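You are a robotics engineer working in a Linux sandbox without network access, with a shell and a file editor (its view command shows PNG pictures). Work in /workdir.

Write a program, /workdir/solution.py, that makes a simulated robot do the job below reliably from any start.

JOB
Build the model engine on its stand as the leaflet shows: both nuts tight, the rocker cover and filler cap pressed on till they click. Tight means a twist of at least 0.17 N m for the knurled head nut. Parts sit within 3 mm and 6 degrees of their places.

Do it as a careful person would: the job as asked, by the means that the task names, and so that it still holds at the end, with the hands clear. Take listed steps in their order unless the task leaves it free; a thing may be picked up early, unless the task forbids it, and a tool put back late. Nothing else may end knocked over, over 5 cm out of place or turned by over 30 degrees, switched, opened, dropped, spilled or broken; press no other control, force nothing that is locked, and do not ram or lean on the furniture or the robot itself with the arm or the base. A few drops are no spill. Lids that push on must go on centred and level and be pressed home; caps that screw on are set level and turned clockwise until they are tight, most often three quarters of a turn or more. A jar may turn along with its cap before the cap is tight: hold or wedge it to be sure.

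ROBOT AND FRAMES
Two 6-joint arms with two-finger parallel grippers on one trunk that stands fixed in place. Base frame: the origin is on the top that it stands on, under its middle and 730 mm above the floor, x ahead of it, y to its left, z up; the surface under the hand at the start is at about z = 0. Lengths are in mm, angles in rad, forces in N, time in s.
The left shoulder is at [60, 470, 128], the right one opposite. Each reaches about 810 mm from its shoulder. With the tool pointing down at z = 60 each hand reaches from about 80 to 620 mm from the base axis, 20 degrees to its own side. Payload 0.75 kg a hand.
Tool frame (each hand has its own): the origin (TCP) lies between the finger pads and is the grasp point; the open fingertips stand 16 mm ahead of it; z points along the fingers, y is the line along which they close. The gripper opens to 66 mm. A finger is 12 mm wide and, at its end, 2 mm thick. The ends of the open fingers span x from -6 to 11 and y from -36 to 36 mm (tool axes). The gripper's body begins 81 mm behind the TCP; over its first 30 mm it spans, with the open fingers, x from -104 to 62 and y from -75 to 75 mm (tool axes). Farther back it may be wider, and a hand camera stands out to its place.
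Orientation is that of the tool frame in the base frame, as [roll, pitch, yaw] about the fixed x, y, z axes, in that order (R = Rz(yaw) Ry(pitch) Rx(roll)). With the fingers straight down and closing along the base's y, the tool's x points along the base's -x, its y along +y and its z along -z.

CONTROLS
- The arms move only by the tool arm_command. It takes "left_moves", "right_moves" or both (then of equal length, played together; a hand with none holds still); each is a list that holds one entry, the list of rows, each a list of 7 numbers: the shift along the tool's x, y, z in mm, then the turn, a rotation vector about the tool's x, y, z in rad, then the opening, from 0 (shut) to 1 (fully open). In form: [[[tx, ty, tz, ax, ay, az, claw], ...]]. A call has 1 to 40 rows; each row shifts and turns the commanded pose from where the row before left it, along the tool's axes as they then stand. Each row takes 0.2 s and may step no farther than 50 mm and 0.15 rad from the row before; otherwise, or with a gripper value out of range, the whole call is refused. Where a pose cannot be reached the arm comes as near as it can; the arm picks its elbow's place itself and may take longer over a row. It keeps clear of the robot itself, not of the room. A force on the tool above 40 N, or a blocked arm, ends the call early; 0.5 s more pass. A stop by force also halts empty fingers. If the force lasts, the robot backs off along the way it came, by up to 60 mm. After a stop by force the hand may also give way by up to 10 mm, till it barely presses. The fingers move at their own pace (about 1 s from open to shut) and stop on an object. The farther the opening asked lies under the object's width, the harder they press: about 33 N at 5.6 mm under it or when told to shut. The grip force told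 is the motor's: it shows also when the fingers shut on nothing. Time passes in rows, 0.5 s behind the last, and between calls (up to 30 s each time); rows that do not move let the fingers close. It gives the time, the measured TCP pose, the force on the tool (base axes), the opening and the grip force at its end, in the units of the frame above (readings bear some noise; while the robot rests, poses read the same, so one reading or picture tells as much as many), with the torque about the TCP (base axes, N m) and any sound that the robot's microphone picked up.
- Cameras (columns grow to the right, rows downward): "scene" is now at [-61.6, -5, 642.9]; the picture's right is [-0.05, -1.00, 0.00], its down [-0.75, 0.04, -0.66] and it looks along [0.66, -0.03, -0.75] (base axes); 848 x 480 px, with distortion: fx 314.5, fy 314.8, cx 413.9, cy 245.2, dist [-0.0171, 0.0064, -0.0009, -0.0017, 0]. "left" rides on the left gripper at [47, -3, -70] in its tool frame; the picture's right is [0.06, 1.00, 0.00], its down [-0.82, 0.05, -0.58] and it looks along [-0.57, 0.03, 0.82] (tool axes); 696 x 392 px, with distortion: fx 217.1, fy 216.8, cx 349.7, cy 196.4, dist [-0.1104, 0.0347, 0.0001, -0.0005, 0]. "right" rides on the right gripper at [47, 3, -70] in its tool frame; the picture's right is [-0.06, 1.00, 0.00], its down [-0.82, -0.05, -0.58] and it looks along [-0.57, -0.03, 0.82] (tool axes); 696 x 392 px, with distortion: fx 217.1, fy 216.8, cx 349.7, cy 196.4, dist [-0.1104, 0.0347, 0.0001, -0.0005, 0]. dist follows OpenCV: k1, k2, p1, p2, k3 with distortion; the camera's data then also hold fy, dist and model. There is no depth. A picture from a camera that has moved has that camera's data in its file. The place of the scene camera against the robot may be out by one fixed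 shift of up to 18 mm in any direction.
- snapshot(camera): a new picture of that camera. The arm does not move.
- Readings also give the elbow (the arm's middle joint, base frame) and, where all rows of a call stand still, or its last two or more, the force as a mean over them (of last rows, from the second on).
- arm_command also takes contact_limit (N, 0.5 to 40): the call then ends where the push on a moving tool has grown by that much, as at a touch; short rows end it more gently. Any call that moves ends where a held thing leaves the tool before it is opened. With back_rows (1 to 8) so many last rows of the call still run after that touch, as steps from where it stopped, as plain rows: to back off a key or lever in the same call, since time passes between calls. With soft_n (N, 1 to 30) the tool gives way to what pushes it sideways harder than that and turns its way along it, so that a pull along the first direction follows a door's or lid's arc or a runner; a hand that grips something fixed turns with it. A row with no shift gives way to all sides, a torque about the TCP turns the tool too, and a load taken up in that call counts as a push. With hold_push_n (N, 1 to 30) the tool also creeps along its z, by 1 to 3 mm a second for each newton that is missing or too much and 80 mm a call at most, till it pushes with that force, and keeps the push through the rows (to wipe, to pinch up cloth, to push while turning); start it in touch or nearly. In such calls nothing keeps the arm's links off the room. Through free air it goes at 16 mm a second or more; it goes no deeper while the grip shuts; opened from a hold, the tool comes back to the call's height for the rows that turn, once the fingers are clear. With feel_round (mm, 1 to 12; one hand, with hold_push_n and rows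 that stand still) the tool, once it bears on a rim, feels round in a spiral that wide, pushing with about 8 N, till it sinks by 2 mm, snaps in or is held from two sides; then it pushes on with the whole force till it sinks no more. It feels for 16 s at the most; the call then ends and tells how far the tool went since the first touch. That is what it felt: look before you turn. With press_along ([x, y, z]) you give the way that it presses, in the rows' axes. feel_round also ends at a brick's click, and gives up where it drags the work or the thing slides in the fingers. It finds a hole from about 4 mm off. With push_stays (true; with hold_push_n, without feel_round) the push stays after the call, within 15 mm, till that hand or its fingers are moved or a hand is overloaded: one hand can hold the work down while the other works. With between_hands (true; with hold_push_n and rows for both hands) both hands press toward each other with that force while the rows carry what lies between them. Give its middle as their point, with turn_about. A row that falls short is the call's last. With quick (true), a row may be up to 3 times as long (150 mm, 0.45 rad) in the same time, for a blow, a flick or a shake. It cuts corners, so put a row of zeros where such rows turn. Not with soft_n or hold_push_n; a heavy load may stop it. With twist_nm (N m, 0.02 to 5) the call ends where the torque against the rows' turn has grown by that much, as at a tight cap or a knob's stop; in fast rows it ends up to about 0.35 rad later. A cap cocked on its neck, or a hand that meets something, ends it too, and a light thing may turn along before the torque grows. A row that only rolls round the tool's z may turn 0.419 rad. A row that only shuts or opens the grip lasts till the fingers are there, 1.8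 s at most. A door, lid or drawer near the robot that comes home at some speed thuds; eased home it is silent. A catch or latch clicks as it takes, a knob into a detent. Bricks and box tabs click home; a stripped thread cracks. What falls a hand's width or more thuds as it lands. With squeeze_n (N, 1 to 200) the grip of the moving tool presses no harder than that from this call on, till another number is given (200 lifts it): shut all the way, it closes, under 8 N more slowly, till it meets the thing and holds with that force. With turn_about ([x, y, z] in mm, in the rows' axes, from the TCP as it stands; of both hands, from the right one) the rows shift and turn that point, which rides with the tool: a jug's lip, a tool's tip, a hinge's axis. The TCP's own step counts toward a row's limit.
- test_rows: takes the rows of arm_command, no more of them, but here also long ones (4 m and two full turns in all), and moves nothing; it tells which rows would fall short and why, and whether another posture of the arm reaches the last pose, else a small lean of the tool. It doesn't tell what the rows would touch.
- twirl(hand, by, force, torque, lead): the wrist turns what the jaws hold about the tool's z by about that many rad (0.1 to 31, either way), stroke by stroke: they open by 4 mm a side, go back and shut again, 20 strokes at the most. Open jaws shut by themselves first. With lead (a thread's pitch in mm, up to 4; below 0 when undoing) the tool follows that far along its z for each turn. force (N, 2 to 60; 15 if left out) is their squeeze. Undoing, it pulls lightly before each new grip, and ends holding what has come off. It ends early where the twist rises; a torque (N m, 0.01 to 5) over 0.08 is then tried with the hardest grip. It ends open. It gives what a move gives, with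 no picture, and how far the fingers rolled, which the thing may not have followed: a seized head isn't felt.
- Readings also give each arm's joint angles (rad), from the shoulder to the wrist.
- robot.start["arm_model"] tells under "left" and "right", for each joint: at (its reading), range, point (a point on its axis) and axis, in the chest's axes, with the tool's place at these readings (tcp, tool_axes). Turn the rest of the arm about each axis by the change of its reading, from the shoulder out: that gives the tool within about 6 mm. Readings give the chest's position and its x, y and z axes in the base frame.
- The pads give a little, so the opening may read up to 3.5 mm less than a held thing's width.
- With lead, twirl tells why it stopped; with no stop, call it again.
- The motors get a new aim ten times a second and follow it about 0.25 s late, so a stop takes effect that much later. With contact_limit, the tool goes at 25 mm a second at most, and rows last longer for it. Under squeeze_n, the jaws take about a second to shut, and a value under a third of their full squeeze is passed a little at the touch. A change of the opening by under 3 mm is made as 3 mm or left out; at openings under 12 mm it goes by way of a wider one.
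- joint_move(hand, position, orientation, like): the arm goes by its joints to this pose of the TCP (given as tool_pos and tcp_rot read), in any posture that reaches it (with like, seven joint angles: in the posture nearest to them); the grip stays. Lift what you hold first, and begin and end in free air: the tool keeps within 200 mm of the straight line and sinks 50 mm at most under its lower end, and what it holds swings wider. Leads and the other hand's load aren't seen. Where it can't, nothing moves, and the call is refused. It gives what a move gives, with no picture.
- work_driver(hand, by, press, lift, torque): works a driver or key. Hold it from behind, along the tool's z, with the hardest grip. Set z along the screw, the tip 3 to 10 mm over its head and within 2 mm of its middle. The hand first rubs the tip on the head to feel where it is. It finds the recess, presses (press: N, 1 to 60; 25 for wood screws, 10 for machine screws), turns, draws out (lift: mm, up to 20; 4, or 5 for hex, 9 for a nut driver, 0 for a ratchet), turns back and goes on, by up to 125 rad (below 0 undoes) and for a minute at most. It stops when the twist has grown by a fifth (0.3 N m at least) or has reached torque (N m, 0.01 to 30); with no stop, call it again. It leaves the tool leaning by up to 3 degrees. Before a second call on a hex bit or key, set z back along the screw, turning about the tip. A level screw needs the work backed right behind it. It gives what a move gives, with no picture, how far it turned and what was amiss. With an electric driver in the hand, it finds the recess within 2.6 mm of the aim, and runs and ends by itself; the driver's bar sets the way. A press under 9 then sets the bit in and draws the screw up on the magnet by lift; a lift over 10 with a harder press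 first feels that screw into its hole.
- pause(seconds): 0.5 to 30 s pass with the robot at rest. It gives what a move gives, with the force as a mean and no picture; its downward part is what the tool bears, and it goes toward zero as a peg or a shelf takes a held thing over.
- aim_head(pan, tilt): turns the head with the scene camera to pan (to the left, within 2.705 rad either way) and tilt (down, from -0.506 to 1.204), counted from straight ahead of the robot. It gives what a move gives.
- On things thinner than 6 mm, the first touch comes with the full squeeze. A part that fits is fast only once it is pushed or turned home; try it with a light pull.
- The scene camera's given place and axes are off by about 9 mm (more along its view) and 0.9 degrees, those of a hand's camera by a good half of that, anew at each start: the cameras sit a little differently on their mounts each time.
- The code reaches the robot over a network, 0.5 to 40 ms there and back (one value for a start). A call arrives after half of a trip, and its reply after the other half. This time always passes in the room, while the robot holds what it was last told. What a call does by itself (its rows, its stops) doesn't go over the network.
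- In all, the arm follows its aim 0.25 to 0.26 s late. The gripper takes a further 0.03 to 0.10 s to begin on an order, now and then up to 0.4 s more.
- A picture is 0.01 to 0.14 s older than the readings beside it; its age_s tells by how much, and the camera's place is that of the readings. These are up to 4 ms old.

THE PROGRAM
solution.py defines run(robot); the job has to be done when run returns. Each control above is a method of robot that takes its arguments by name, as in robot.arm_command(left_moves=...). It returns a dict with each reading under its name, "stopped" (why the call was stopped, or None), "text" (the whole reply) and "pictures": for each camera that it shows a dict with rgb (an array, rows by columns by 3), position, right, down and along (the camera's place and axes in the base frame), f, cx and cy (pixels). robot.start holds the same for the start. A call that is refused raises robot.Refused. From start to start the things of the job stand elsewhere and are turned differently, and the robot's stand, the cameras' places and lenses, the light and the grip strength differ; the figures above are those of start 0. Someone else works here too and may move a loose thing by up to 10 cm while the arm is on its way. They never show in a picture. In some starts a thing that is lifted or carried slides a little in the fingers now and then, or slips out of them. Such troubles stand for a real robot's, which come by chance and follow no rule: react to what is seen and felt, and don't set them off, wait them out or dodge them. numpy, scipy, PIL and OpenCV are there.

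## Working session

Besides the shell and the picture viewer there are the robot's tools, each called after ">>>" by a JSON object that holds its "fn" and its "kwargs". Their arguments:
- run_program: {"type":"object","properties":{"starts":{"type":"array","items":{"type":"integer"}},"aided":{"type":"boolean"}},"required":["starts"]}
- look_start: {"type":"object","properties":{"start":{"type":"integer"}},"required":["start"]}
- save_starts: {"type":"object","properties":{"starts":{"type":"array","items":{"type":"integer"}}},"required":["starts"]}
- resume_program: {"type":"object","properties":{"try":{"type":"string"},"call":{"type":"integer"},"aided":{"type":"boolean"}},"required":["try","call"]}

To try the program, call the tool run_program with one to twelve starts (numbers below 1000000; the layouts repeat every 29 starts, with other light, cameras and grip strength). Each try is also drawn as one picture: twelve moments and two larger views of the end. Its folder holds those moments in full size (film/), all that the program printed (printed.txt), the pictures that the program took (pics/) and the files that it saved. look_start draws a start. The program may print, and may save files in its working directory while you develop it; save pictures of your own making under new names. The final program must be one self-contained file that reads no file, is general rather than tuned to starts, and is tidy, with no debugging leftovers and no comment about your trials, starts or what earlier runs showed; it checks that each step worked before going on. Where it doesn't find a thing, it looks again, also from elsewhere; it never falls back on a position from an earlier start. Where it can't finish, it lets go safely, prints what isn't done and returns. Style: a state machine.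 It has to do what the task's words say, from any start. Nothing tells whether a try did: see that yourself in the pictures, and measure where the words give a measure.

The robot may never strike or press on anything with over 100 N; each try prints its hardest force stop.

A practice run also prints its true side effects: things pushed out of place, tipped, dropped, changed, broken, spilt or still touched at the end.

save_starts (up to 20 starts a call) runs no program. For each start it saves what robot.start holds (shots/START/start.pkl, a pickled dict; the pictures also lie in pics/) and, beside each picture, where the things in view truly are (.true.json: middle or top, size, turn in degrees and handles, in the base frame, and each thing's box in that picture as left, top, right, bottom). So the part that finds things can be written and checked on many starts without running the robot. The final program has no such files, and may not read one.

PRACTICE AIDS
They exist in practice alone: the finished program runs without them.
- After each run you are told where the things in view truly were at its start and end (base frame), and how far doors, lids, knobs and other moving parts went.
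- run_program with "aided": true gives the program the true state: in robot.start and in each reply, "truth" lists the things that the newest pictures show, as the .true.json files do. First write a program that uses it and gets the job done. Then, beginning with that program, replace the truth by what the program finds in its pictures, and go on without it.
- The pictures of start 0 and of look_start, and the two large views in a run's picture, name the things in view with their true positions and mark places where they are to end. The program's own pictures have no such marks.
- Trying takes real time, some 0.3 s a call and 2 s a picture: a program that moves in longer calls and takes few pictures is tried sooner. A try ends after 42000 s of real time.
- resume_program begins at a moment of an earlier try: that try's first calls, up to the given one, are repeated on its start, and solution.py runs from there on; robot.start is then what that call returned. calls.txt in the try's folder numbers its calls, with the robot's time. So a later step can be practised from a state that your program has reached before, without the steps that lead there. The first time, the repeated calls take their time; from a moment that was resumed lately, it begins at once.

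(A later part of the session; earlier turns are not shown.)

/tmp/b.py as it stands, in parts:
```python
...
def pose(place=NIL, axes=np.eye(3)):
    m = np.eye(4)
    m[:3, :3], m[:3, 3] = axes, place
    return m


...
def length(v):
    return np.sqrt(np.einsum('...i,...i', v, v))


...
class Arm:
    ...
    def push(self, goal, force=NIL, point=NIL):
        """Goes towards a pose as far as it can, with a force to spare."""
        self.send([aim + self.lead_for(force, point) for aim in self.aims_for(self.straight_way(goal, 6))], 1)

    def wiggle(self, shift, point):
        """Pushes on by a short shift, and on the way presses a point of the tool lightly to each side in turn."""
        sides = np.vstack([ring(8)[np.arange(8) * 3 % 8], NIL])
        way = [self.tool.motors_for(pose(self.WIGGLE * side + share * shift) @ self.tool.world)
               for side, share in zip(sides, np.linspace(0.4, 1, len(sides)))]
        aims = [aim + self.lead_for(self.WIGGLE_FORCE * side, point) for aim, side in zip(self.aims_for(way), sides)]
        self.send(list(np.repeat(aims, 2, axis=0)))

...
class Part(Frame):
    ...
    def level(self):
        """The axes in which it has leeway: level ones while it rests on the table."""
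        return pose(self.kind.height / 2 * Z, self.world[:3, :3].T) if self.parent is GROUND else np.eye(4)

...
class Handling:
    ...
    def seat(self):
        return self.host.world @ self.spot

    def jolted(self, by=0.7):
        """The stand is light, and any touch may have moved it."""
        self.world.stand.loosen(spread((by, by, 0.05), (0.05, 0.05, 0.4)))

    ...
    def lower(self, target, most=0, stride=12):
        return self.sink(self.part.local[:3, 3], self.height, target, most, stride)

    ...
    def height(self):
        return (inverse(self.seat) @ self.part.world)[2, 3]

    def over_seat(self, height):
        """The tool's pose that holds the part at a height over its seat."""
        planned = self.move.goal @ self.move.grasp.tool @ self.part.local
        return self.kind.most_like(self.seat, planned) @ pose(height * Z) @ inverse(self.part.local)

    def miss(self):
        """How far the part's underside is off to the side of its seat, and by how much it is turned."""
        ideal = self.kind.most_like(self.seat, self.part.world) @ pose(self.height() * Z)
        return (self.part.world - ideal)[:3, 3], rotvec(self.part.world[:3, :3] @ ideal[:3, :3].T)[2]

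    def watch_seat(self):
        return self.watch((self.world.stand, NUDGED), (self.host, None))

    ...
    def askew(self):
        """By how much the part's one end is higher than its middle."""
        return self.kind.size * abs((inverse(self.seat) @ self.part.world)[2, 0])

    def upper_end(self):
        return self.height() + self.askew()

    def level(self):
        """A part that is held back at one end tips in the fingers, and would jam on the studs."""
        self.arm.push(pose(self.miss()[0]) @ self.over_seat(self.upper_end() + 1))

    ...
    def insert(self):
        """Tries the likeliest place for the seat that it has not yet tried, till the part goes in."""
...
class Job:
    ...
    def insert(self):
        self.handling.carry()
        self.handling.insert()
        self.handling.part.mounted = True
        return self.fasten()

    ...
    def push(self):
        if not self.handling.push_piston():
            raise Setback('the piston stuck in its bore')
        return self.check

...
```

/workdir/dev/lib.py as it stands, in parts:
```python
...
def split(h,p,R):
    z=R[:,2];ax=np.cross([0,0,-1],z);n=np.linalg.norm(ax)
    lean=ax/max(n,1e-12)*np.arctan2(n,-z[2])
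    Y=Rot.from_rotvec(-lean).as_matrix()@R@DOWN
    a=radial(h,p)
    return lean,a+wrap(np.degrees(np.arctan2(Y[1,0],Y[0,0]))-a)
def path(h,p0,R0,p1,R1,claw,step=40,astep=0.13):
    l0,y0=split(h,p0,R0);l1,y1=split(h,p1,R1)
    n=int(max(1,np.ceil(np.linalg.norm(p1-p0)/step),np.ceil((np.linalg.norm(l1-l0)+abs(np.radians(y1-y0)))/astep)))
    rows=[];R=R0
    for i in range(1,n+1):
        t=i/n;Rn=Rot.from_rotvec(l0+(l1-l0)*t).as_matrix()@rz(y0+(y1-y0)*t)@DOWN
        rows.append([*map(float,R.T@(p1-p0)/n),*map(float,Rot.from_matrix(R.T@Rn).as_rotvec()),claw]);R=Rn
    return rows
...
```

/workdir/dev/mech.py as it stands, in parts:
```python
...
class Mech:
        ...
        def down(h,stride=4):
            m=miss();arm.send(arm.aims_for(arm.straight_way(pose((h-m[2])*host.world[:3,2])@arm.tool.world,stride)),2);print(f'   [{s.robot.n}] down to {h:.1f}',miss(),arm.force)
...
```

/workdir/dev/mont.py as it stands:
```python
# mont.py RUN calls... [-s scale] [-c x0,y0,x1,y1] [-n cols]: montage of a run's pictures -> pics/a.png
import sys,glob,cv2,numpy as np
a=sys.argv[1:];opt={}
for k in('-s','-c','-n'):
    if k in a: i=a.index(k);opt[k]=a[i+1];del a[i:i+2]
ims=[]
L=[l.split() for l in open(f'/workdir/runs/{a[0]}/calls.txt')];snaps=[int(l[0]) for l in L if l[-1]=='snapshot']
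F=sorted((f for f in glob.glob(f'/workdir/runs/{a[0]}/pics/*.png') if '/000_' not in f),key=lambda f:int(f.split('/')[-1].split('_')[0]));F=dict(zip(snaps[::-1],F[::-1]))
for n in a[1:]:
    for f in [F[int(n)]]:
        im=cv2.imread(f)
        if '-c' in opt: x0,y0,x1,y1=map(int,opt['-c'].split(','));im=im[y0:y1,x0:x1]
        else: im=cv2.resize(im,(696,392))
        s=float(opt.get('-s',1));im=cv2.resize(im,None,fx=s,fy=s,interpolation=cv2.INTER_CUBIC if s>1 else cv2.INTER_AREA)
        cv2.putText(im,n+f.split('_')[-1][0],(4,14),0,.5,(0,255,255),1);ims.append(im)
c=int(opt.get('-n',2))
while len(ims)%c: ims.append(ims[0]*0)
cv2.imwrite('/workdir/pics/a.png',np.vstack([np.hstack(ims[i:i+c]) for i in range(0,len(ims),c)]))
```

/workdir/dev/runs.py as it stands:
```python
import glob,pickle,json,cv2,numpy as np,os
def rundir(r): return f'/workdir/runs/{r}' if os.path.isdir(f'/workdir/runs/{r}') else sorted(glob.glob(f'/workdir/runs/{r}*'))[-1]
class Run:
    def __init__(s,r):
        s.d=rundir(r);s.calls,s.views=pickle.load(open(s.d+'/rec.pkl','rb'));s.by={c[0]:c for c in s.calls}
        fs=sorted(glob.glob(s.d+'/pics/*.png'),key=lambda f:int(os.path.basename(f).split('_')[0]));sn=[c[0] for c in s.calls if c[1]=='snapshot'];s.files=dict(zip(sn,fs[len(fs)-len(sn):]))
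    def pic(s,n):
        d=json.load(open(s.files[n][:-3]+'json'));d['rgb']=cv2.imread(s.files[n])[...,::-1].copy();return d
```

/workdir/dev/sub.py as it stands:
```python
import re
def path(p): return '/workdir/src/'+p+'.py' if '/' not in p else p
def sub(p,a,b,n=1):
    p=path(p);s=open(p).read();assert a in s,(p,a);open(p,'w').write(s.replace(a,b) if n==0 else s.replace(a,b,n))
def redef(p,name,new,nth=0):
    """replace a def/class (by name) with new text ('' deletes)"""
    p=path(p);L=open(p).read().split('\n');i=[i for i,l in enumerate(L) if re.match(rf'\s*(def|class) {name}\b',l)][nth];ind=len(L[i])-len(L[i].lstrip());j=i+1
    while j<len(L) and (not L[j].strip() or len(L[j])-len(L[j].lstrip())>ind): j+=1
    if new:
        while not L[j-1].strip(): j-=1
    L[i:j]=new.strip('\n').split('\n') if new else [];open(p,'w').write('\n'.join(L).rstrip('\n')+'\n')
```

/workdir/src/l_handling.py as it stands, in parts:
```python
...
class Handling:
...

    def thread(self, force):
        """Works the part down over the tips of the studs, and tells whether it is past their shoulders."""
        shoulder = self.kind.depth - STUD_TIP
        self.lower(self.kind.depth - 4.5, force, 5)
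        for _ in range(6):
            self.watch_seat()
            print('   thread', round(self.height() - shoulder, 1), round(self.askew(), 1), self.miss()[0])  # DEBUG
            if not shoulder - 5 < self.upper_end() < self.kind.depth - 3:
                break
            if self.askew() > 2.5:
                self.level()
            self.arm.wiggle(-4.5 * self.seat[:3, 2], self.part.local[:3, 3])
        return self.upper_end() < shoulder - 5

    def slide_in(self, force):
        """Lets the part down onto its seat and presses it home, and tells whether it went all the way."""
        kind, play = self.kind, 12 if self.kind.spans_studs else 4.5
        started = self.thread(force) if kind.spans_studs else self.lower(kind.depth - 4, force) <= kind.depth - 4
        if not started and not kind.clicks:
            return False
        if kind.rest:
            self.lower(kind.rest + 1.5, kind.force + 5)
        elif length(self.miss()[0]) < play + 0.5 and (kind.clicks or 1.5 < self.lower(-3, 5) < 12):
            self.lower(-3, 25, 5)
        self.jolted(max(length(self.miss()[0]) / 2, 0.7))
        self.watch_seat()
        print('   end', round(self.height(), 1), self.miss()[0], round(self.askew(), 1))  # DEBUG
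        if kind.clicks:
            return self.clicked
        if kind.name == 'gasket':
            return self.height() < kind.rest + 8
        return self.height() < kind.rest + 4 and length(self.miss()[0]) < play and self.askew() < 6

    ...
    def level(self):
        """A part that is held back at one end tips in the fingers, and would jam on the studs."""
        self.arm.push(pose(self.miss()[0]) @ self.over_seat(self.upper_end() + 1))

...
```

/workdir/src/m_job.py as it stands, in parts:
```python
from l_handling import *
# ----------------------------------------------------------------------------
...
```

```bash
cd /workdir && cat dev/calls.py | head -30; cat dev/harness.py | head -80
```

```text
# usage: calls.py RUN a-b [truthname ...]
import sys;sys.path[:0]=['/workdir/dev','/workdir/src']
from runs import *
np.set_printoptions(suppress=True,linewidth=220,precision=1)
R=Run(sys.argv[1]);a,b=map(int,sys.argv[2].split('-'));side='left';pos=np.zeros(3)
for n,name,k,r,t,dt in R.calls:
    if 'left_moves' in k or k.get('hand')=='left': side='left'
    if 'right_moves' in k or k.get('hand')=='right': side='right'
    if side+'_tool_pos' in r: pos=np.array(r[side+'_tool_pos'])
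    if not a<=n<=b: continue
    if name=='snapshot':
        o=[]
        for w in sys.argv[3:]:
            ts=[x for x in t or [] if w in x['name']]
            if ts: x=min(ts,key=lambda x:np.linalg.norm(x['centre']-pos));o.append(f"{w}{x['centre']}{x['foot_top_z']}y{x['yaw']}T{x['tilt']}".replace('.0',''))
        print(n,'snap',k['camera'][0],*o)
    else:
        rows=np.array(k.get(side+'_moves',[[[0]*7]])[0]);print(n,name[:5],side[0],len(rows),f'{np.linalg.norm(rows[:,:3].sum(0)):.0f}mm',pos,'F',np.array(r[side+'_wrist_force']),'Mz',r[side+'_moment'][2],'w',r[side+'_width'],r.get('heard') or '',(r['stopped'] or '')[:50])
import sys,pickle,time,os,traceback,glob
import numpy as np
sys.path[:0]=['/workdir/src']
import h_world as hw
np.set_printoptions(suppress=True,linewidth=220,precision=1)
class Rec:
    def __init__(s,robot,n=0):
        s._r=robot;s.Refused=robot.Refused;s.n=n;s.calls=[];s.views=[];s.truth=robot.start.get('truth') or [];s.start={k:v for k,v in robot.start.items() if k!='truth'};s.clock=robot.start.get('clock',0);s.t0=time.time()
    def __getattr__(s,name):
        if name.startswith('_'): raise AttributeError(name)
        def f(**k):
            s.n+=1;t0=time.time()
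            try: r=dict(getattr(s._r,name)(**k))
            except s.Refused as e: print(f'  [{s.n}] REFUSED',name,e);raise
            t=r.pop('truth',None)
            if t and name=='snapshot': s.truth=t
            s.clock=r.get('clock',s.clock);s.calls.append((s.n,name,k,{a:b for a,b in r.items() if a!='pictures'},t,time.time()-t0))
            extra={a:b for a,b in r.items() if not a.startswith(('left','right','chest','head','clock','text','pictures','stopped','stops so','taken','every row'))}
            if r.get('stopped') or extra: print(f'  [{s.n}] {name}',r.get('stopped'),extra)
            return r
        return f
    def __reduce__(s): return (current,())
REC=[None]
def current(): return REC[0]
_vi=hw.View.__init__
def vi(self,world,camera,data):
    _vi(self,world,camera,data);r=REC[0]
    if r is not None:
        flush();r.last=(r.n,'scene' if camera is world.scene else [a.side for a in world.arms if a.camera is camera][0],self)
def flush():
    r=REC[0];l=r.__dict__.pop('last',None)
    if l: r.views.append((l[0],l[1],[(p.name,f.outline.pixels.astype('f4'),getattr(f,'hits',None),f.share,f.surprise,f.relative,getattr(f,'good',None)) for p,f in l[2].fits.items() if f.count>=14],l[2].camera.world))
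hw.View.__init__=vi
def fits(v): return ' '.join(f'{p.name[-6:]}:{f.count},{f.share:.2f},{f.surprise:.1f}'+('' if getattr(f,'good',1) else '!') for p,f in v.fits.items() if f.count>=14)
def checkpoint(obj): os.makedirs('ck',exist_ok=True);pickle.dump(obj,open(f'ck/{REC[0].n}.pkl','wb'))
def main(robot,body,resume=None):
    sys.stdout=open('log.txt','w',buffering=1);r=REC[0]=Rec(robot,resume[1] if resume else 0)
    try: body(r,pickle.load(open(f'/workdir/runs/{resume[0]}/ck/{resume[1]}.pkl','rb')) if resume else None)
    except Exception: traceback.print_exc(file=sys.stdout);print('CRASH',file=sys.__stdout__)
    flush();pickle.dump((r.calls,r.views),open('rec.pkl','wb'));print('END',r.n,r.clock,round(time.time()-r.t0),round(time.process_time()))
```

```bash
cd /workdir && python3 - <<'E'
import sys;sys.path[:0]=['/workdir/dev','/workdir/src']
from runs import *
R=Run('034_start118')
for n,name,k,r,t,dt in R.calls:
    if 673<=n<=691 and name!='snapshot': print(n,np.round(np.degrees(r['left_tcp_rot']),1),r['left_joint angles'],r['left_moment'],[l for l in r['text'].split('\n') if 'short' in l or 'near' in l][:1])
E
python3 dev/mont.py 034_start118 686,689,692 -s 0.75 -n 3 2>&1 | tail -1
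```

```text
673 [-174.7   18.4  158.6] [1.323, 0.785, 0.0, 0.695, -0.206, 1.398, 0.942] [0.12, 0.04, 0.02] []
675 [-174.7   18.6  158.8] [1.325, 0.784, 0.0, 0.719, -0.211, 1.375, 0.953] [0.08, 0.05, 0.03] []
677 [-174.4   18.9  159.2] [1.325, 0.777, 0.0, 0.742, -0.215, 1.356, 0.963] [0.08, 0.01, 0.17] []
679 [-174.3   19.   159.4] [1.325, 0.775, 0.0, 0.756, -0.216, 1.34, 0.969] [0.15, 0.13, 0.12] []
681 [-175.6   13.9  158.2] [1.302, 0.906, 0.0, 0.48, -0.143, 1.548, 0.901] [-0.04, -0.05, 0.01] []
682 [-175.7   14.   158.3] [1.304, 0.909, 0.0, 0.478, -0.147, 1.546, 0.902] [0.11, 0.05, 0.16] []
684 [-174.8   11.2  157.8] [1.285, 1.026, 0.0, 0.236, -0.096, 1.686, 0.867] [-0.06, -0.08, 0.15] []
685 [-174.7   11.1  157.9] [1.286, 0.998, 0.0, 0.311, -0.093, 1.639, 0.874] [0.02, 0.01, 0.05] []
687 [-174.7   11.2  158.1] [1.286, 0.991, 0.0, 0.325, -0.094, 1.632, 0.88] [0.24, 0.07, -0.05] []
688 [-174.6   11.1  158.3] [1.286, 0.981, 0.0, 0.346, -0.094, 1.621, 0.883] [0.19, 0.03, 0.05] []
690 [-174.8   11.2  158.2] [1.286, 1.0, 0.0, 0.335, -0.096, 1.614, 0.881] [0.04, 0.04, -0.09] []
691 [-174.8   11.2  158.2] [1.285, 0.838, 0.0, 0.49, -0.096, 1.62, 0.881] [-0.07, -0.01, -0.09] []
ValueError: invalid literal for int() with base 10: '686,689,692'
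```

```bash
cd /workdir && cat src/h_world.py; cat src/k_scout.py
```

```text
from g_arm import *
# ----------------------------------------------------------------------------
# The world: where the parts are believed to be, kept up to date by looking
# ----------------------------------------------------------------------------


NUDGED, SHIFTED = spread((3, 3, 0.3), (0.2, 0.2, 2)), spread((30, 30, 0.5), (0.3, 0.3, 10))
ROLLED = spread((4, 4, 1), (1, 1, 4))


class Part(Frame):
    def __init__(self, belief, kind):
        super().__init__(belief)
        self.kind, self.name = kind, kind.name
        self.found = self.mounted = False
        self.oversize = Oversize(belief, 0.25 / np.ptp(kind.shape.rows[:, :3], axis=0).max())

    def seen_from(self, camera):
        """The pose at which its shape should show, and its twist for a change of each state."""
        relative, slope = self.belief.between(camera, self)
        nearer = inverse(relative)[:3, 3] - self.kind.height / 2 * Z
        slope[:3, self.oversize.slots] += nearer[:, None]
        return relative @ pose(self.oversize.share * nearer), slope

    @property
    def shape(self):
        return self.mounted and self.kind.sunk or self.kind.shape_at(self.world)

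    @property
    def middle(self):
        return apply(self.world, self.kind.height / 2 * Z)

    @property
    def level(self):
        """The axes in which it has leeway: level ones while it rests on the table."""
        return pose(self.kind.height / 2 * Z, self.world[:3, :3].T) if self.parent is GROUND else np.eye(4)

    @property
    def held(self):
        return isinstance(self.parent, TrueTool)


class View:
    """A picture with the camera that took it."""

    def __init__(self, world, camera, data):
        self.world, self.camera, self.picture = world, camera, Picture(data)
        self.fits = {}
        into = inverse(camera.world)
        for arm in world.arms:
            tool = into @ arm.tool.world
            pieces = [apply(tool, finger_points(arm.width, side)) for side in (-1, 1)]
            if arm.camera is not camera:
                pieces += [apply(tool, corners) for corners in PALM.pieces()]
                joints = apply(into, arm.linkage.chain(arm.motors)[1])
                pieces += [(joints[i:i + 2, None] + lattice(*[(-28, 28)] * 3)).reshape(-1, 3) for i in (1, 2)]
            for corners in pieces:
                self.picture.paint(self.picture.blocked, corners, 4)

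    def others(self, part):
        into = inverse(self.camera.world)
        open_host = part.parent if part and part.kind.sunk else None
        return [(other.shape, into @ other.world, 1.0) for other in self.world.present()
                if other not in (part, open_host)]

    def match(self, part, leeway=None):
        """Fits a part where it is believed to be, with more leeway if it may have moved."""
        relative, slope = part.seen_from(self.camera)
        loose = adjoint(part.level) * (0 if leeway is None else leeway)
        doubt = slope @ part.belief.cover @ slope.T + loose @ loose.T
        fit = self.fits[part] = best_fit(self.picture, part.shape, relative, doubt, self.others(part))
        return fit

    def shows(self, part):
        return part in self.fits and self.fits[part].good

    def track(self, part, leeway=None, need=0.4):
        """Takes in where a part shows, and tells whether it did."""
        fit, moved = self.match(part), False
        if leeway is not None and fit.count >= Fit.FEWEST and (fit.share < 0.7 or fit.surprise > 4):
            loose = self.match(part, leeway)
            if loose.share > (1.0 if fit.surprise > 4.5 else 1.15) * fit.share:
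                fit, moved = loose, True
        self.fits[part] = fit
        fit.good = bool(fit.share > need + 0.1 * (fit.surprise > 4.5))
        if not fit.good:
            return False
        belief = self.world.belief
        if moved:
            part.loosen(leeway, part.level)
        if fit.surprise > 4.5:
            belief.cover[part.slots, part.slots] += np.outer(fit.shift, fit.shift) / 4
            self.camera.loosen(spread(0.05, 0.03))
            self.camera.parent.relax()
        belief.update(part.seen_from(self.camera)[1], fit.weight, fit.pull)
        return True


class World:
    def __init__(self, robot):
        self.robot, self.belief = robot, Belief()
        self.arms = [Arm(robot, side, self.belief) for side in ('left', 'right')]
        self.scene, self.whites = Frame(self.belief), {}
        self.board, self.leaflet, self.stand = (Part(self.belief, kind) for kind in (BOARD, LEAFLET, STAND))
        self.parts = [Part(self.belief, kind) for kind in KINDS for _ in kind.seats]
        for arm in self.arms:
            self.check_mount(arm, robot.start['pictures'][arm.side])

    def present(self):
        return [part for part in [self.stand] + self.parts if part.found or part.mounted]

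    def named(self, name):
        return next(part for part in [self.stand] + self.parts if part.name == name)

    def check_mount(self, arm, data):
        """Learns how a hand camera really sits from where its own fingers show."""
        relative, slope = self.belief.between(arm.camera, arm.tool)
        fit = best_fit(Picture(data), fingers_shape(arm.width), relative, slope @ self.belief.cover @ slope.T, ())
        if fit.share > 0.6:
            self.belief.update(slope, fit.weight, fit.pull)
        return fit.share > 0.6

    def view(self, arm=None):
        name = arm.side if arm else 'scene'
        data = self.robot.snapshot(camera=name)['pictures'][name]
        if arm:
            arm.stands_at(camera_pose(data) @ inverse(arm.mount))
        return View(self, arm.camera if arm else self.scene, data)

    def look(self, arm, *focus):
        """Takes a picture, and takes in the parts in focus, each with its leeway, and then the large ones nearby."""
        view = self.view(arm)
        for part, leeway in focus:
            view.track(part, leeway)
        for part in self.present():
            near = arm is None or length(part.middle - view.camera.world[:3, 3]) < 300
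            if near and part.kind.ways != ROUND and not part.held and part not in view.fits:
                view.track(part, None, 0.5)
        return view

    def floor_at(self, place):
        return BOARD_TOP * (np.abs(apply(inverse(self.board.world), place)[..., :2]) < BOARD_HALF).all(-1)

    def edge_near(self, place):
        """The way out over the board's nearest edge, and how far beyond it a place lies."""
        local = apply(inverse(self.board.world), place)[:2]
        beyond = np.abs(local) - BOARD_HALF
        return self.board.world[:3, beyond.argmax()] * np.sign(local[beyond.argmax()]), beyond.max()
from j_plan import *
# ----------------------------------------------------------------------------
# Looking about: the survey, the arms' calibration, and the search for parts
# ----------------------------------------------------------------------------


@dataclass(eq=False)
class Lead:
    """Something unexplained, and from where it was seen."""
    strength: float
    place: np.ndarray
    eye: np.ndarray

    def as_top_of(self, kind):
        """Where a tall part's middle is, if its top was all that showed."""
        ray = self.eye - self.place
        return self.place + ray / ray[2] * (BOARD_TOP + kind.height - self.place[2]) - kind.height / 2 * Z


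class Scout:
    def __init__(self, world):
        self.world, self.leads, self.blanks, self.doubtful = world, [], [], {}
        self.unseen = np.ones(CELLS.shape[:2], np.float32)

    def missing(self, large=False):
        parts = [part for part in [self.world.stand] + self.world.parts if not part.found]
        return list(dict.fromkeys(part.kind for part in parts if not large or part.kind.ways != ROUND))

    def sought(self):
        return list(dict.fromkeys(self.missing() + [part.kind for part in self.doubtful]))

    def vacancy(self, sighting):
        """The part that a sighting may be: a missing one, or else one that was seen far less clearly."""
        parts = [part for part in [self.world.stand] + self.world.parts if not part.found]
        parts += [part for part in sorted(self.doubtful, key=self.doubtful.get)
                  if self.doubtful[part] < sighting.merit - 0.1]
        return next((part for part in parts if part.kind is sighting.kind), None)

    def adopt(self, view, sighting):
        world, part, sigma = self.world, self.vacancy(sighting), sighting.sigma
        self.doubtful.pop(part, None)
        if np.ptp(world.floor_at(apply(sighting.world, 1.2 * part.kind.shape.corners))):
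            sigma = np.hypot(sigma, spread(3 if part.kind.ways == ROUND else 1.5, (1.2, 1.2, 0)))
        if enter(view, part, sighting.world, sigma):
            if sighting.merit < 0.5:
                self.doubtful[part] = sighting.merit
            into = inverse(part.world)
            self.leads = [lead for lead in self.leads if not part.kind.shape.hides(
                apply(into, [lead.place + 15 * unit(lead.place - lead.eye)]), apply(into, lead.eye), 6)[0]]
        return part

    def survey(self, pan):
        """Finds the board, the leaflet and the large parts with the scene camera."""
        world = self.world
        world.robot.aim_head(pan=pan, tilt=1.0)
        data = world.robot.snapshot(camera='scene')['pictures']['scene']
        world.scene.put(GROUND, camera_pose(data), spread((11, 10, 13), 0.85))
        view = View(world, world.scene, data)
        if not (view.track(world.board) if world.board.found else find_board(view)):
            return
        find_leaflet(view)
        for part in world.present():
            if part.kind.ways != ROUND:
                view.track(part)
        for kind in sorted(self.missing(True), key=lambda kind: -kind.size):
            finder, sightings = Finder(view), []
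            for _, place in finder.spots(np.clip(0.7 * kind.size, 28, 50))[:14]:
                sightings += finder.sight([kind], place)
                if any(sighting.merit > 0.75 for sighting in sightings):
                    break
            best = max(sightings, key=lambda sighting: sighting.merit, default=None)
            if best and best.merit > 0.42:
                self.adopt(view, best)

    def calibrate(self, arm):
        """Learns an arm's errors by looking at known parts in several postures; tells in how many it saw them."""
        world, shoulder, seen = self.world, arm.linkage.shoulder, 0
        near = min((part for part in world.present() if part.name in ('stand', 'block', 'head')),
                   key=lambda part: length(part.middle - shoulder))
        for part, turn, lean, height in ((near, -70, 0, 150), (near, 60, 0, 135), (world.stand, 100, 25, 190),
                                         (world.stand, 0, 20, 190), (world.stand, -100, 25, 190)):
            out = unit((part.middle - shoulder) * (1, 1, 0))
            axes = rot(bearing(out) * Z) @ rot(-lean * DEG * Y) @ rot(turn * DEG * Z) @ DOWN
            place = part.middle * (1, 1, 0) + height * (Z - 0.7 * np.tan(lean * DEG) * out)
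            fly(world, arm, lifted(arm, pose(place, axes)))
            seen += any(fit.good for fit in world.look(arm, (part, SHIFTED)).fits.values())
            if not turn:
                world.check_mount(arm, world.robot.snapshot(camera=arm.side)['pictures'][arm.side])
        return seen

    def note(self, finder):
        """Keeps what a picture leaves unexplained, and what it shows to be bare."""
        self.unseen *= 1 - finder.bare() * (0.6 if finder.view.camera is self.world.scene else 0.9)
        for strength, place in finder.spots(20):
            if all(length(place - old) > 18 for old in self.blanks + [lead.place for lead in self.leads]):
                self.leads.append(Lead(strength, place, finder.eye[:3, 3]))

    def search(self, most):
        """Inspects so many places at most, till no part is missing, and all clear leads while one is in doubt."""
        park(self.world)
        self.leads, self.blanks, self.doubtful = [], [], {}
        self.unseen[:] = 1
        self.note(Finder(self.world.look(None, (self.world.board, None))))
        for _ in range(most):
            if self.missing() or (self.doubtful and self.clear_leads()):
                self.inspect(self.next_lead())

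    def clear_leads(self):
        return [lead for lead in self.leads if lead.strength > 0.2]

    def next_lead(self):
        """The clear lead nearest to where a part was lost; failing that, the place that has been seen least."""
        world = self.world
        lost = next((part.middle for part in world.parts if not part.found and part.local[:3, 3].any()), 3000 * Y)
        if clear := self.clear_leads():
            return min(clear, key=lambda lead: length((lead.place - lost)[:2]) - 300 * min(lead.strength, 0.35))
        cells = apply(world.board.world, CELLS)
        beyond = np.maximum((np.abs(CELLS[..., :2]) - BOARD_HALF).max(2), 0)
        chance = self.unseen * (Relief(world).clearance(cells) > 8) * np.exp(-(beyond / 70) ** 2)
        chance *= 1 + 4 * np.exp(-(length((cells - lost)[..., :2]) / 100) ** 2)
        chance = cv2.GaussianBlur(chance, (0, 0), 12 / CELL)
        faint = max(self.leads, key=lambda lead: lead.strength, default=None)
        if faint and faint.strength > 0.25 * chance.max():
            return faint
        place = cells[np.unravel_index(chance.argmax(), chance.shape)]
        return Lead(0, place, place + Z)

    def inspect(self, lead):
        """Looks at a place, from several sides where in doubt, and adopts the missing part that is there."""
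        world, place, finders, guesses, best = self.world, lead.place, [], [], None
        self.leads = [other for other in self.leads if length(other.place - place) > 10]
        self.unseen[length(apply(world.board.world, CELLS) - place) < 20] *= 0.3
        crowded = any(length(other.place - place) < 90 for other in self.clear_leads())
        tallest = max(kind.height for kind in self.sought())
        for least, margin in ((0.55, 0.12), (0.36, 0.06), (0.31, 0)):
            lowest = 55 if best and best.kind.height < 40 and not crowded else max(85, tallest + 25)
            view = visit(world, place, (world.board, None), lowest=lowest, unlike=[old.eye[:3, 3] for old in finders])
            if not view:
                break
            finder = Finder(view)
            finders.append(finder)
            spots = [spot for _, spot in finder.spots(20) if length(spot - place) < 25]
            guesses += ranked(finder.sight(self.sought(), spots[0] if spots else place))[:5]
            for kind in self.sought():
                if kind.height > 40 and all(guess.merit < 0.45 for guess in guesses):
                    guesses += [guess for guess in finder.sight([kind], lead.as_top_of(kind)) if guess.merit > 0.36]
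            guesses = ranked([agreed(finders, guess) for guess in guesses]) if finders[1:] else best_first(guesses)
            if not guesses or (guesses[0].merit < 0.3 and not spots):
                break
            best = guesses[0]
            rivals = [guess.merit for guess in guesses if length(guess.middle - best.middle) < 15
                      and (guess.kind is not best.kind or guess.world[:3, 2] @ best.world[:3, 2] < 0.85)]
            print('   sight', [(g.kind.name, round(tilt_of(g.world) / DEG), round(float(g.merit), 2)) for g in guesses[:4]])  # DEBUG
            if best.merit >= max(least, max(rivals, default=0) + margin) and (best.sigma is LEVEL or finders[1:]):
                if self.vacancy(best) and self.adopt(view, best).found:
                    return self.note(Finder(view))
            if best.merit > 0.36:
                place = np.r_[best.middle[:2], place[2]]
        self.blanks.append(lead.place)
        for finder in finders[:1]:
            self.note(finder)


def agreed(finders, guess):
    """A sighting as several pictures rate it together."""
    verdicts = [finder.judge(guess, 3) for finder in finders]
    return replace(verdicts[-1], merit=np.mean([verdict.merit for verdict in verdicts]),
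                   span=sum(verdict.span for verdict in verdicts))
```

```bash
cd /workdir && cat > /tmp/e.py <<'E'
import sys; sys.path.insert(0,'dev')
from sub import *
redef('l_handling','thread','''
    def thread(self, force):
        """Works the part down over the tips of the studs, and tells whether it is past their shoulders."""
        kind, past = self.kind, self.kind.depth - STUD_TIP - 5
        self.lower(kind.depth - 4.5, force, 5)
        self.watch_seat()
        for _ in range(9):
            print('   thread', round(self.height() - past - 5, 1), round(self.askew(), 1), self.miss()[0])  # DEBUG
            if not (kind.rest + 3 if kind.rest else past) < self.upper_end() < kind.depth - 3:
                break
            if self.askew() > 2.5:
                self.level()
            self.arm.wiggle(-4.5 * self.seat[:3, 2] - np.clip(self.miss()[0], -1.2, 1.2), self.part.local[:3, 3])
            self.watch_seat()
        return self.upper_end() < past
''')
redef('l_handling','slide_in','''
    def slide_in(self, force):
        """Lets the part down onto its seat and presses it home, and tells whether it went all the way."""
        kind, play = self.kind, 12 if self.kind.spans_studs else 4.5
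        started = self.thread(force) if kind.spans_studs else self.lower(kind.depth - 4, force) <= kind.depth - 4
        if kind.name == 'gasket' or not (started or kind.clicks):
            return started
        if kind.rest:
            self.lower(kind.rest + 1.5, kind.force + 5)
        elif length(self.miss()[0]) < play + 0.5 and (kind.clicks or 1.5 < self.lower(-3, 5) < 12):
            self.lower(-3, 25, 5)
        self.jolted(max(length(self.miss()[0]) / 2, 0.7))
        self.watch_seat()
        print('   end', round(self.height(), 1), self.miss()[0], round(self.askew(), 1))  # DEBUG
        if kind.clicks:
            return self.clicked
        return self.height() < kind.rest + 4 and length(self.miss()[0]) < play and self.askew() < 6
''')
sub('l_handling',"self.arm.push(pose(self.miss()[0]) @ self.over_seat(self.upper_end() + 1))","self.arm.push(pose(self.miss()[0] / 2) @ self.over_seat(self.upper_end() + 1))")
sub('h_world',"""        return [part for part in [self.stand] + self.parts if part.found or part.mounted]
""","""        \"\"\"The parts whose places are known, but for a mounted gasket: it may hang till the head takes it down.\"\"\"
        return [part for part in [self.stand] + self.parts if (part.name != 'gasket' if part.mounted else part.found)]
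""")
E
python3 /tmp/e.py; grep -n "present()" src/*.py | wc -l; cat src/i_finding.py
```

```text
11
from h_world import *
# ----------------------------------------------------------------------------
# Finding the board and the parts without knowing where they are
# ----------------------------------------------------------------------------

BOARD_GRID = lattice(np.arange(-150, 151, 10), np.arange(-370, 371, 10), [BOARD_TOP])
CELL = 2.0
CELLS = lattice(np.arange(-280, 261, CELL), np.arange(-490, 491, CELL), [14]).reshape(-1, 491, 3)
LEVEL, LYING, LOOSE = spread((20, 20, 0.4), (0.2, 0.2, 8)), spread((1.5, 20, 20), (12, 2, 0.1)), spread((20, 20, 3), 8)


def find_board(view):
    """The board is the grey rectangle that has the green table all round it."""
    picture, board = view.picture, view.world.board
    into = inverse(view.camera.world)
    xs, ys = np.arange(60, 680, 4), np.arange(-600, 560, 4)
    colour = sample(picture.rgb, picture.project(apply(into, lattice(xs, ys, [BOARD_TOP]))).reshape(len(xs), -1, 2))
    green = colour @ np.float32([-0.5, 1, -0.5]) / (colour.sum(2) + 20)
    green = np.clip(green, *np.percentile(green, (25, 75)))
    best = []
    for turn in np.arange(-12, 13) * DEG:
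        cells = apply(spin(-turn), lattice(np.arange(-220, 221, 4), np.arange(-420, 421, 4), [0]))
        outside = (np.abs(cells[:, :2]) - BOARD_HALF).max(1).reshape(111, -1)
        pattern = np.sign(outside) * (np.abs(outside) < 22)
        pattern -= np.abs(pattern) * pattern.sum() / np.abs(pattern).sum()
        _, score, _, (j, i) = cv2.minMaxLoc(cv2.matchTemplate(green.astype('f4'), pattern.astype('f4'), cv2.TM_CCORR))
        best.append((score, turn, xs[i] + 220, ys[j] + 420))
    _, turn, x, y = max(best)
    board.put(GROUND, pose((x, y, 0)) @ spin(turn), spread((14, 14, 0.1), (0.01, 0.01, 1.5)))
    board.found = view.track(board)
    return board.found


def find_leaflet(view):
    """The leaflet stands somewhere behind the board."""
    leaflet = view.world.leaflet

    def put_at(aside):
        leaflet.put(view.world.board, pose((178, aside, 0)), spread((14, 22, 1), (0.1, 1, 2)))
        return view.match(leaflet).share

    put_at(max(range(-200, 201, 50), key=put_at))
    view.track(leaflet)


def enter(view, part, seen, sigma):
    """Puts a part into the belief at the pose where a picture shows it."""
    belief = view.world.belief
    part.put(GROUND, seen, sigma)
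    part.mounted = False
    relative, slope = part.seen_from(view.camera)
    fit = view.fits[part] = Fit(view.picture, part.shape, relative, slope @ belief.cover @ slope.T, relative,
                                view.others(part), (4, 3, 2, 1.5))
    part.found = bool(fit.share > 0.3)
    if part.found:
        belief.update(slope, fit.weight, fit.pull)
    return part.found


@dataclass
class Sighting:
    merit: float
    kind: Kind
    world: np.ndarray
    sigma: np.ndarray
    odds: float
    span: float = 0.0   # how many pixels of edge it explains

    @property
    def middle(self):
        return apply(self.world, self.kind.height / 2 * Z)


class Finder:
    """Explains the sharp edges in a picture that belong to nothing known as missing parts."""

    def __init__(self, view):
        self.view, self.world, self.picture, self.eye = view, view.world, view.picture, view.camera.world
        world, picture, board = self.world, self.picture, self.world.board.world
        self.into, self.others = inverse(self.eye), view.others(None)
        grid = apply(self.into @ board, BOARD_GRID)
        grid = grid[picture.shows(grid)]
        if len(grid) > 300:
            world.whites[view.camera] = np.median(sample(picture.rgb, picture.project(grid)[None])[0], 0) + 1
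        self.white = world.whites.get(view.camera, np.full(3, 100.0))
        self.scale = picture.focal[0] / (1.15 * self.eye[2, 3])
        self.known = picture.blocked.copy()
        pieces = [apply(board, corners) for corners in FIXTURES.pieces()] + ROBOT.pieces()
        pieces += [apply(board, lattice((x - 3, x + 3), (y - 3, y + 3), (0, BOARD_TOP)))
                   for x, y in BOARD_HALF * lattice((-1, 1), (-1, 1))]
        for corners in pieces:
            picture.paint(self.known, apply(self.into, corners), round(2.4 + 2 * self.scale))
        for part in world.present():
            self.explain(part)
        self.cells = apply(board, CELLS)
        seen = apply(self.into, self.cells)
        behind = inverse(world.leaflet.world)
        self.pixels = picture.project(seen)
        self.shown = picture.shows(seen) & (length(seen) < 1.7 * self.eye[2, 3] + 20)
        self.shown[self.shown] = ~LEAFLET.shape.hides(apply(behind, self.cells[self.shown]),
                                                      apply(behind, self.eye[:3, 3]), 2 + 3 / self.scale)

    def explain(self, part):
        for corners in part.shape.pieces():
            self.picture.paint(self.known, apply(self.into @ part.world, corners), round(2.4 + 3 * self.scale))

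    def bare(self):
        """The cells of the table that this picture shows."""
        return self.shown & (sample(self.known, self.pixels, cv2.INTER_NEAREST) == 0)

    def spots(self, size):
        """Places round which unexplained edges run in all directions, the clearest first."""
        gx, gy = self.picture.slope(1)
        xx, xy, yy = ((a * b).sum(2) for a, b in ((gx, gx), (gx, gy), (gy, gy)))
        sharp = np.sqrt(xx + yy) + 1e-6
        weight = np.clip(sharp - max(0.15, 3 * np.median(sharp)), 0, 1) / sharp ** 2 * (self.known == 0)
        xx, xy, yy = (cv2.GaussianBlur(sample(weight * t, self.pixels) * self.bare(), (0, 0), 0.45 * size / CELL)
                      for t in (xx, xy, yy))
        odd, spots = (xx + yy - np.hypot(xx - yy, 2 * xy)) * np.sqrt(self.scale), []
        peaks = odd * (odd == cv2.dilate(odd, np.ones((7, 7))))
        while len(spots) < 40 and peaks.max() > 0.06:
            column, row = cv2.minMaxLoc(peaks)[3]
            spots.append((float(peaks.max()), self.cells[row, column]))
            cv2.circle(peaks, (column, row), round(size / CELL), 0, -1)
        return spots

    def on_level(self, pixel, height):
        """Where the ray through a pixel meets a level plane."""
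        ray = self.eye[:3, :3] @ self.picture.rays(pixel)[0]
        return self.eye[:3, 3] + ray * (height - self.eye[2, 3]) / min(ray[2], -0.01)

    def attitudes(self, kind, place):
        """The ways in which a part may rest near a place: axes, how firmly they are known, and how likely."""
        headings = [0] if kind.ways == ROUND else np.arange(0, 360 / kind.ways, 7.5) * DEG
        ways = [(rot(heading * Z), LEVEL, 1.0) for heading in headings]
        out, beyond = self.world.edge_near(place)
        if kind.ways == ROUND:
            for heading in np.arange(0, 360, 20) * DEG:
                toppled = np.cos(heading) > 0.7 and beyond > 0
                ways += [(rot((bearing(out) + heading) * Z) @ rot(90 * DEG * Y), LYING, 0.98 if toppled else 0.88)]
            ways += [(rot(np.pi * Y), LEVEL, 0.9)]
        if abs(beyond) < kind.size + 8 and kind.height < 20 and kind.name != 'gasket':
            tilts = (12, 26, 40, 54) if kind.ways == ROUND else (8, 18)
            ways += [(rot(tilt * DEG * cross(Z, out)) @ rot((bearing(out) + heading) * Z), LOOSE, 0.93)
                     for tilt in tilts for heading in headings]
        return ways

    def rested(self, kind, axes, pixel):
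        """The pose with these axes that rests on the board or the table, with its middle at a pixel."""
        bulk = (kind.shape.corners - kind.height / 2 * Z) @ axes.T
        height, slanted = BOARD_TOP / 2 - bulk[:, 2].min(), 0.03 < abs(axes[2, 2]) < 0.998
        for _ in range(2):
            under = self.world.floor_at(self.on_level(pixel, height) + bulk * (1 if slanted else 0.5))
            height = (under - bulk[:, 2]).max() + {'gasket': RISERS, 'stand': FEET}.get(kind.name, 0)
        return pose(self.on_level(pixel, height), axes) @ pose(-kind.height / 2 * Z)

    def tint_match(self, kind, relative):
        """How well the colours at a pose are those of a kind, from 0 to 1."""
        paints = kind.shape_at(self.eye @ relative).paints
        points = apply(relative, paints[:, :3])
        shown = ((unit(points) * (paints[:, 3:6] @ relative[:3, :3].T)).sum(1) < -0.25) & self.picture.shows(points)
        if not shown.any():
            return 0.7
        colour = sample(self.picture.rgb, self.picture.project(points[shown])[None])[0] / self.white + 0.01
        chroma, tint = colour / colour.sum(1)[:, None] - 1 / 3, paints[shown, 6:]
        alike = np.exp(-(length(unit(chroma) - unit(tint)) / 0.5) ** 2)
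        alike *= np.clip(length(chroma) / (0.35 * length(tint) + 1e-9), 0, 1)
        alike = np.where(tint.any(1), alike, np.exp(-(length(chroma) / 0.08) ** 2))
        return np.maximum(alike, 0.7 * ((colour * self.white).min(1) > 200)).mean()

    def rib_match(self, kind, ribs, relative):
        """Tells the ends of a lying part apart: 1 where the shade changes more at its ribs than at the other end."""
        if ribs is None:
            return 1.0
        facing = 6.5 * apply(spin(bearing(inverse(relative)[:3, 3])), ring(18)[np.arange(-2, 3)])
        low, high = (sample(self.picture.rgb, self.picture.project(apply(relative, facing + zs[:, None, None] * Z)))
                     for zs in np.r_[ribs, kind.height - ribs] + [[-0.8], [0.8]])
        here, there = np.abs(high - low).reshape(2, -1).mean(1) + 2
        return min(1.0, here / (1.6 * there))

    def judge(self, guess, turning=10):
        """Draws a guessed sighting onto the picture, turning it by about so many degrees at most, and rates it."""
        kind, start = guess.kind, self.into @ guess.world
        shape = kind.shape_at(guess.world)
        doubt = np.diag(np.minimum(np.hypot(guess.sigma, spread(2, 0.7)), spread(5, turning)) ** 2)
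        fit = Fit(self.picture, shape, start, doubt, start, self.others, (4, 3, 3, 2, 1.5))
        if not fit.share:
            return replace(guess, merit=0.0, span=0.0)
        whole = fit.count / fit.outline.facing
        looks = self.tint_match(kind, fit.relative) * self.rib_match(kind, shape.ribs, fit.relative)
        turn = rotvec(start[:3, :3].T @ fit.relative[:3, :3]) * (guess.sigma[3:] > 3 * DEG)
        middle = self.picture.project(apply(fit.relative, kind.height / 2 * Z))
        gaps = np.minimum(length(np.diff(fit.outline.pixels, axis=0)), 2.5 * fit.outline.scale[1:])
        return replace(guess, merit=fit.share * guess.odds * np.sqrt(looks * whole), span=gaps @ fit.hits[1:],
                       world=self.rested(kind, guess.world[:3, :3] @ rot(turn), middle))

    def sight(self, kinds, place):
        """The best explanations of what shows at a place."""
        trials, sightings = [], []
        pixel = self.picture.project(apply(self.into, place))
        scale = self.picture.focal[0] / length(place - self.eye[:3, 3])
        for kind in kinds:
            radius = (0.8 * max(kind.size, kind.height / 2) + 8) * scale
            step = max(2.0, 2 * scale, radius / 14)
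            shifts = lattice(*[np.arange(-radius, radius + 1, step)] * 2)
            shifts = shifts[length(shifts) <= 1.05 * radius]
            for axes, sigma, odds in self.attitudes(kind, place):
                outline = Outline(self.picture, kind.shape_at(axes), self.into @ self.rested(kind, axes, pixel), ())
                if len(outline.points) >= 30:
                    pick = np.unique(np.linspace(0, len(outline.points) - 1, 50).astype(int))
                    scores = outline.scores(outline.pixels[pick] + shifts[:, None], pick, round(step / 2))
                    guess = self.rested(kind, axes, pixel + shifts[scores.argmax()])
                    tint = 0.2 + 0.8 * np.sqrt(self.tint_match(kind, self.into @ guess))
                    trials.append(Sighting(scores.max() * odds * tint, kind, guess, sigma, odds))
        trials = best_first(trials)
        for kind in kinds:
            sightings += [self.judge(trial) for trial in [trial for trial in trials if trial.kind is kind][:6]
                          if trial.merit > max(0.6 * trials[0].merit, 0.15)]
        return sightings


def best_first(sightings):
    return sorted(sightings, key=lambda sighting: -sighting.merit)


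def ranked(sightings):
    """The best first, where those that explain less of the picture than others count for less."""
    most = max([sighting.span for sighting in sightings], default=0) + 1e-6
    return best_first(replace(sighting, merit=sighting.merit * np.sqrt(sighting.span / most)) for sighting in sightings)
```

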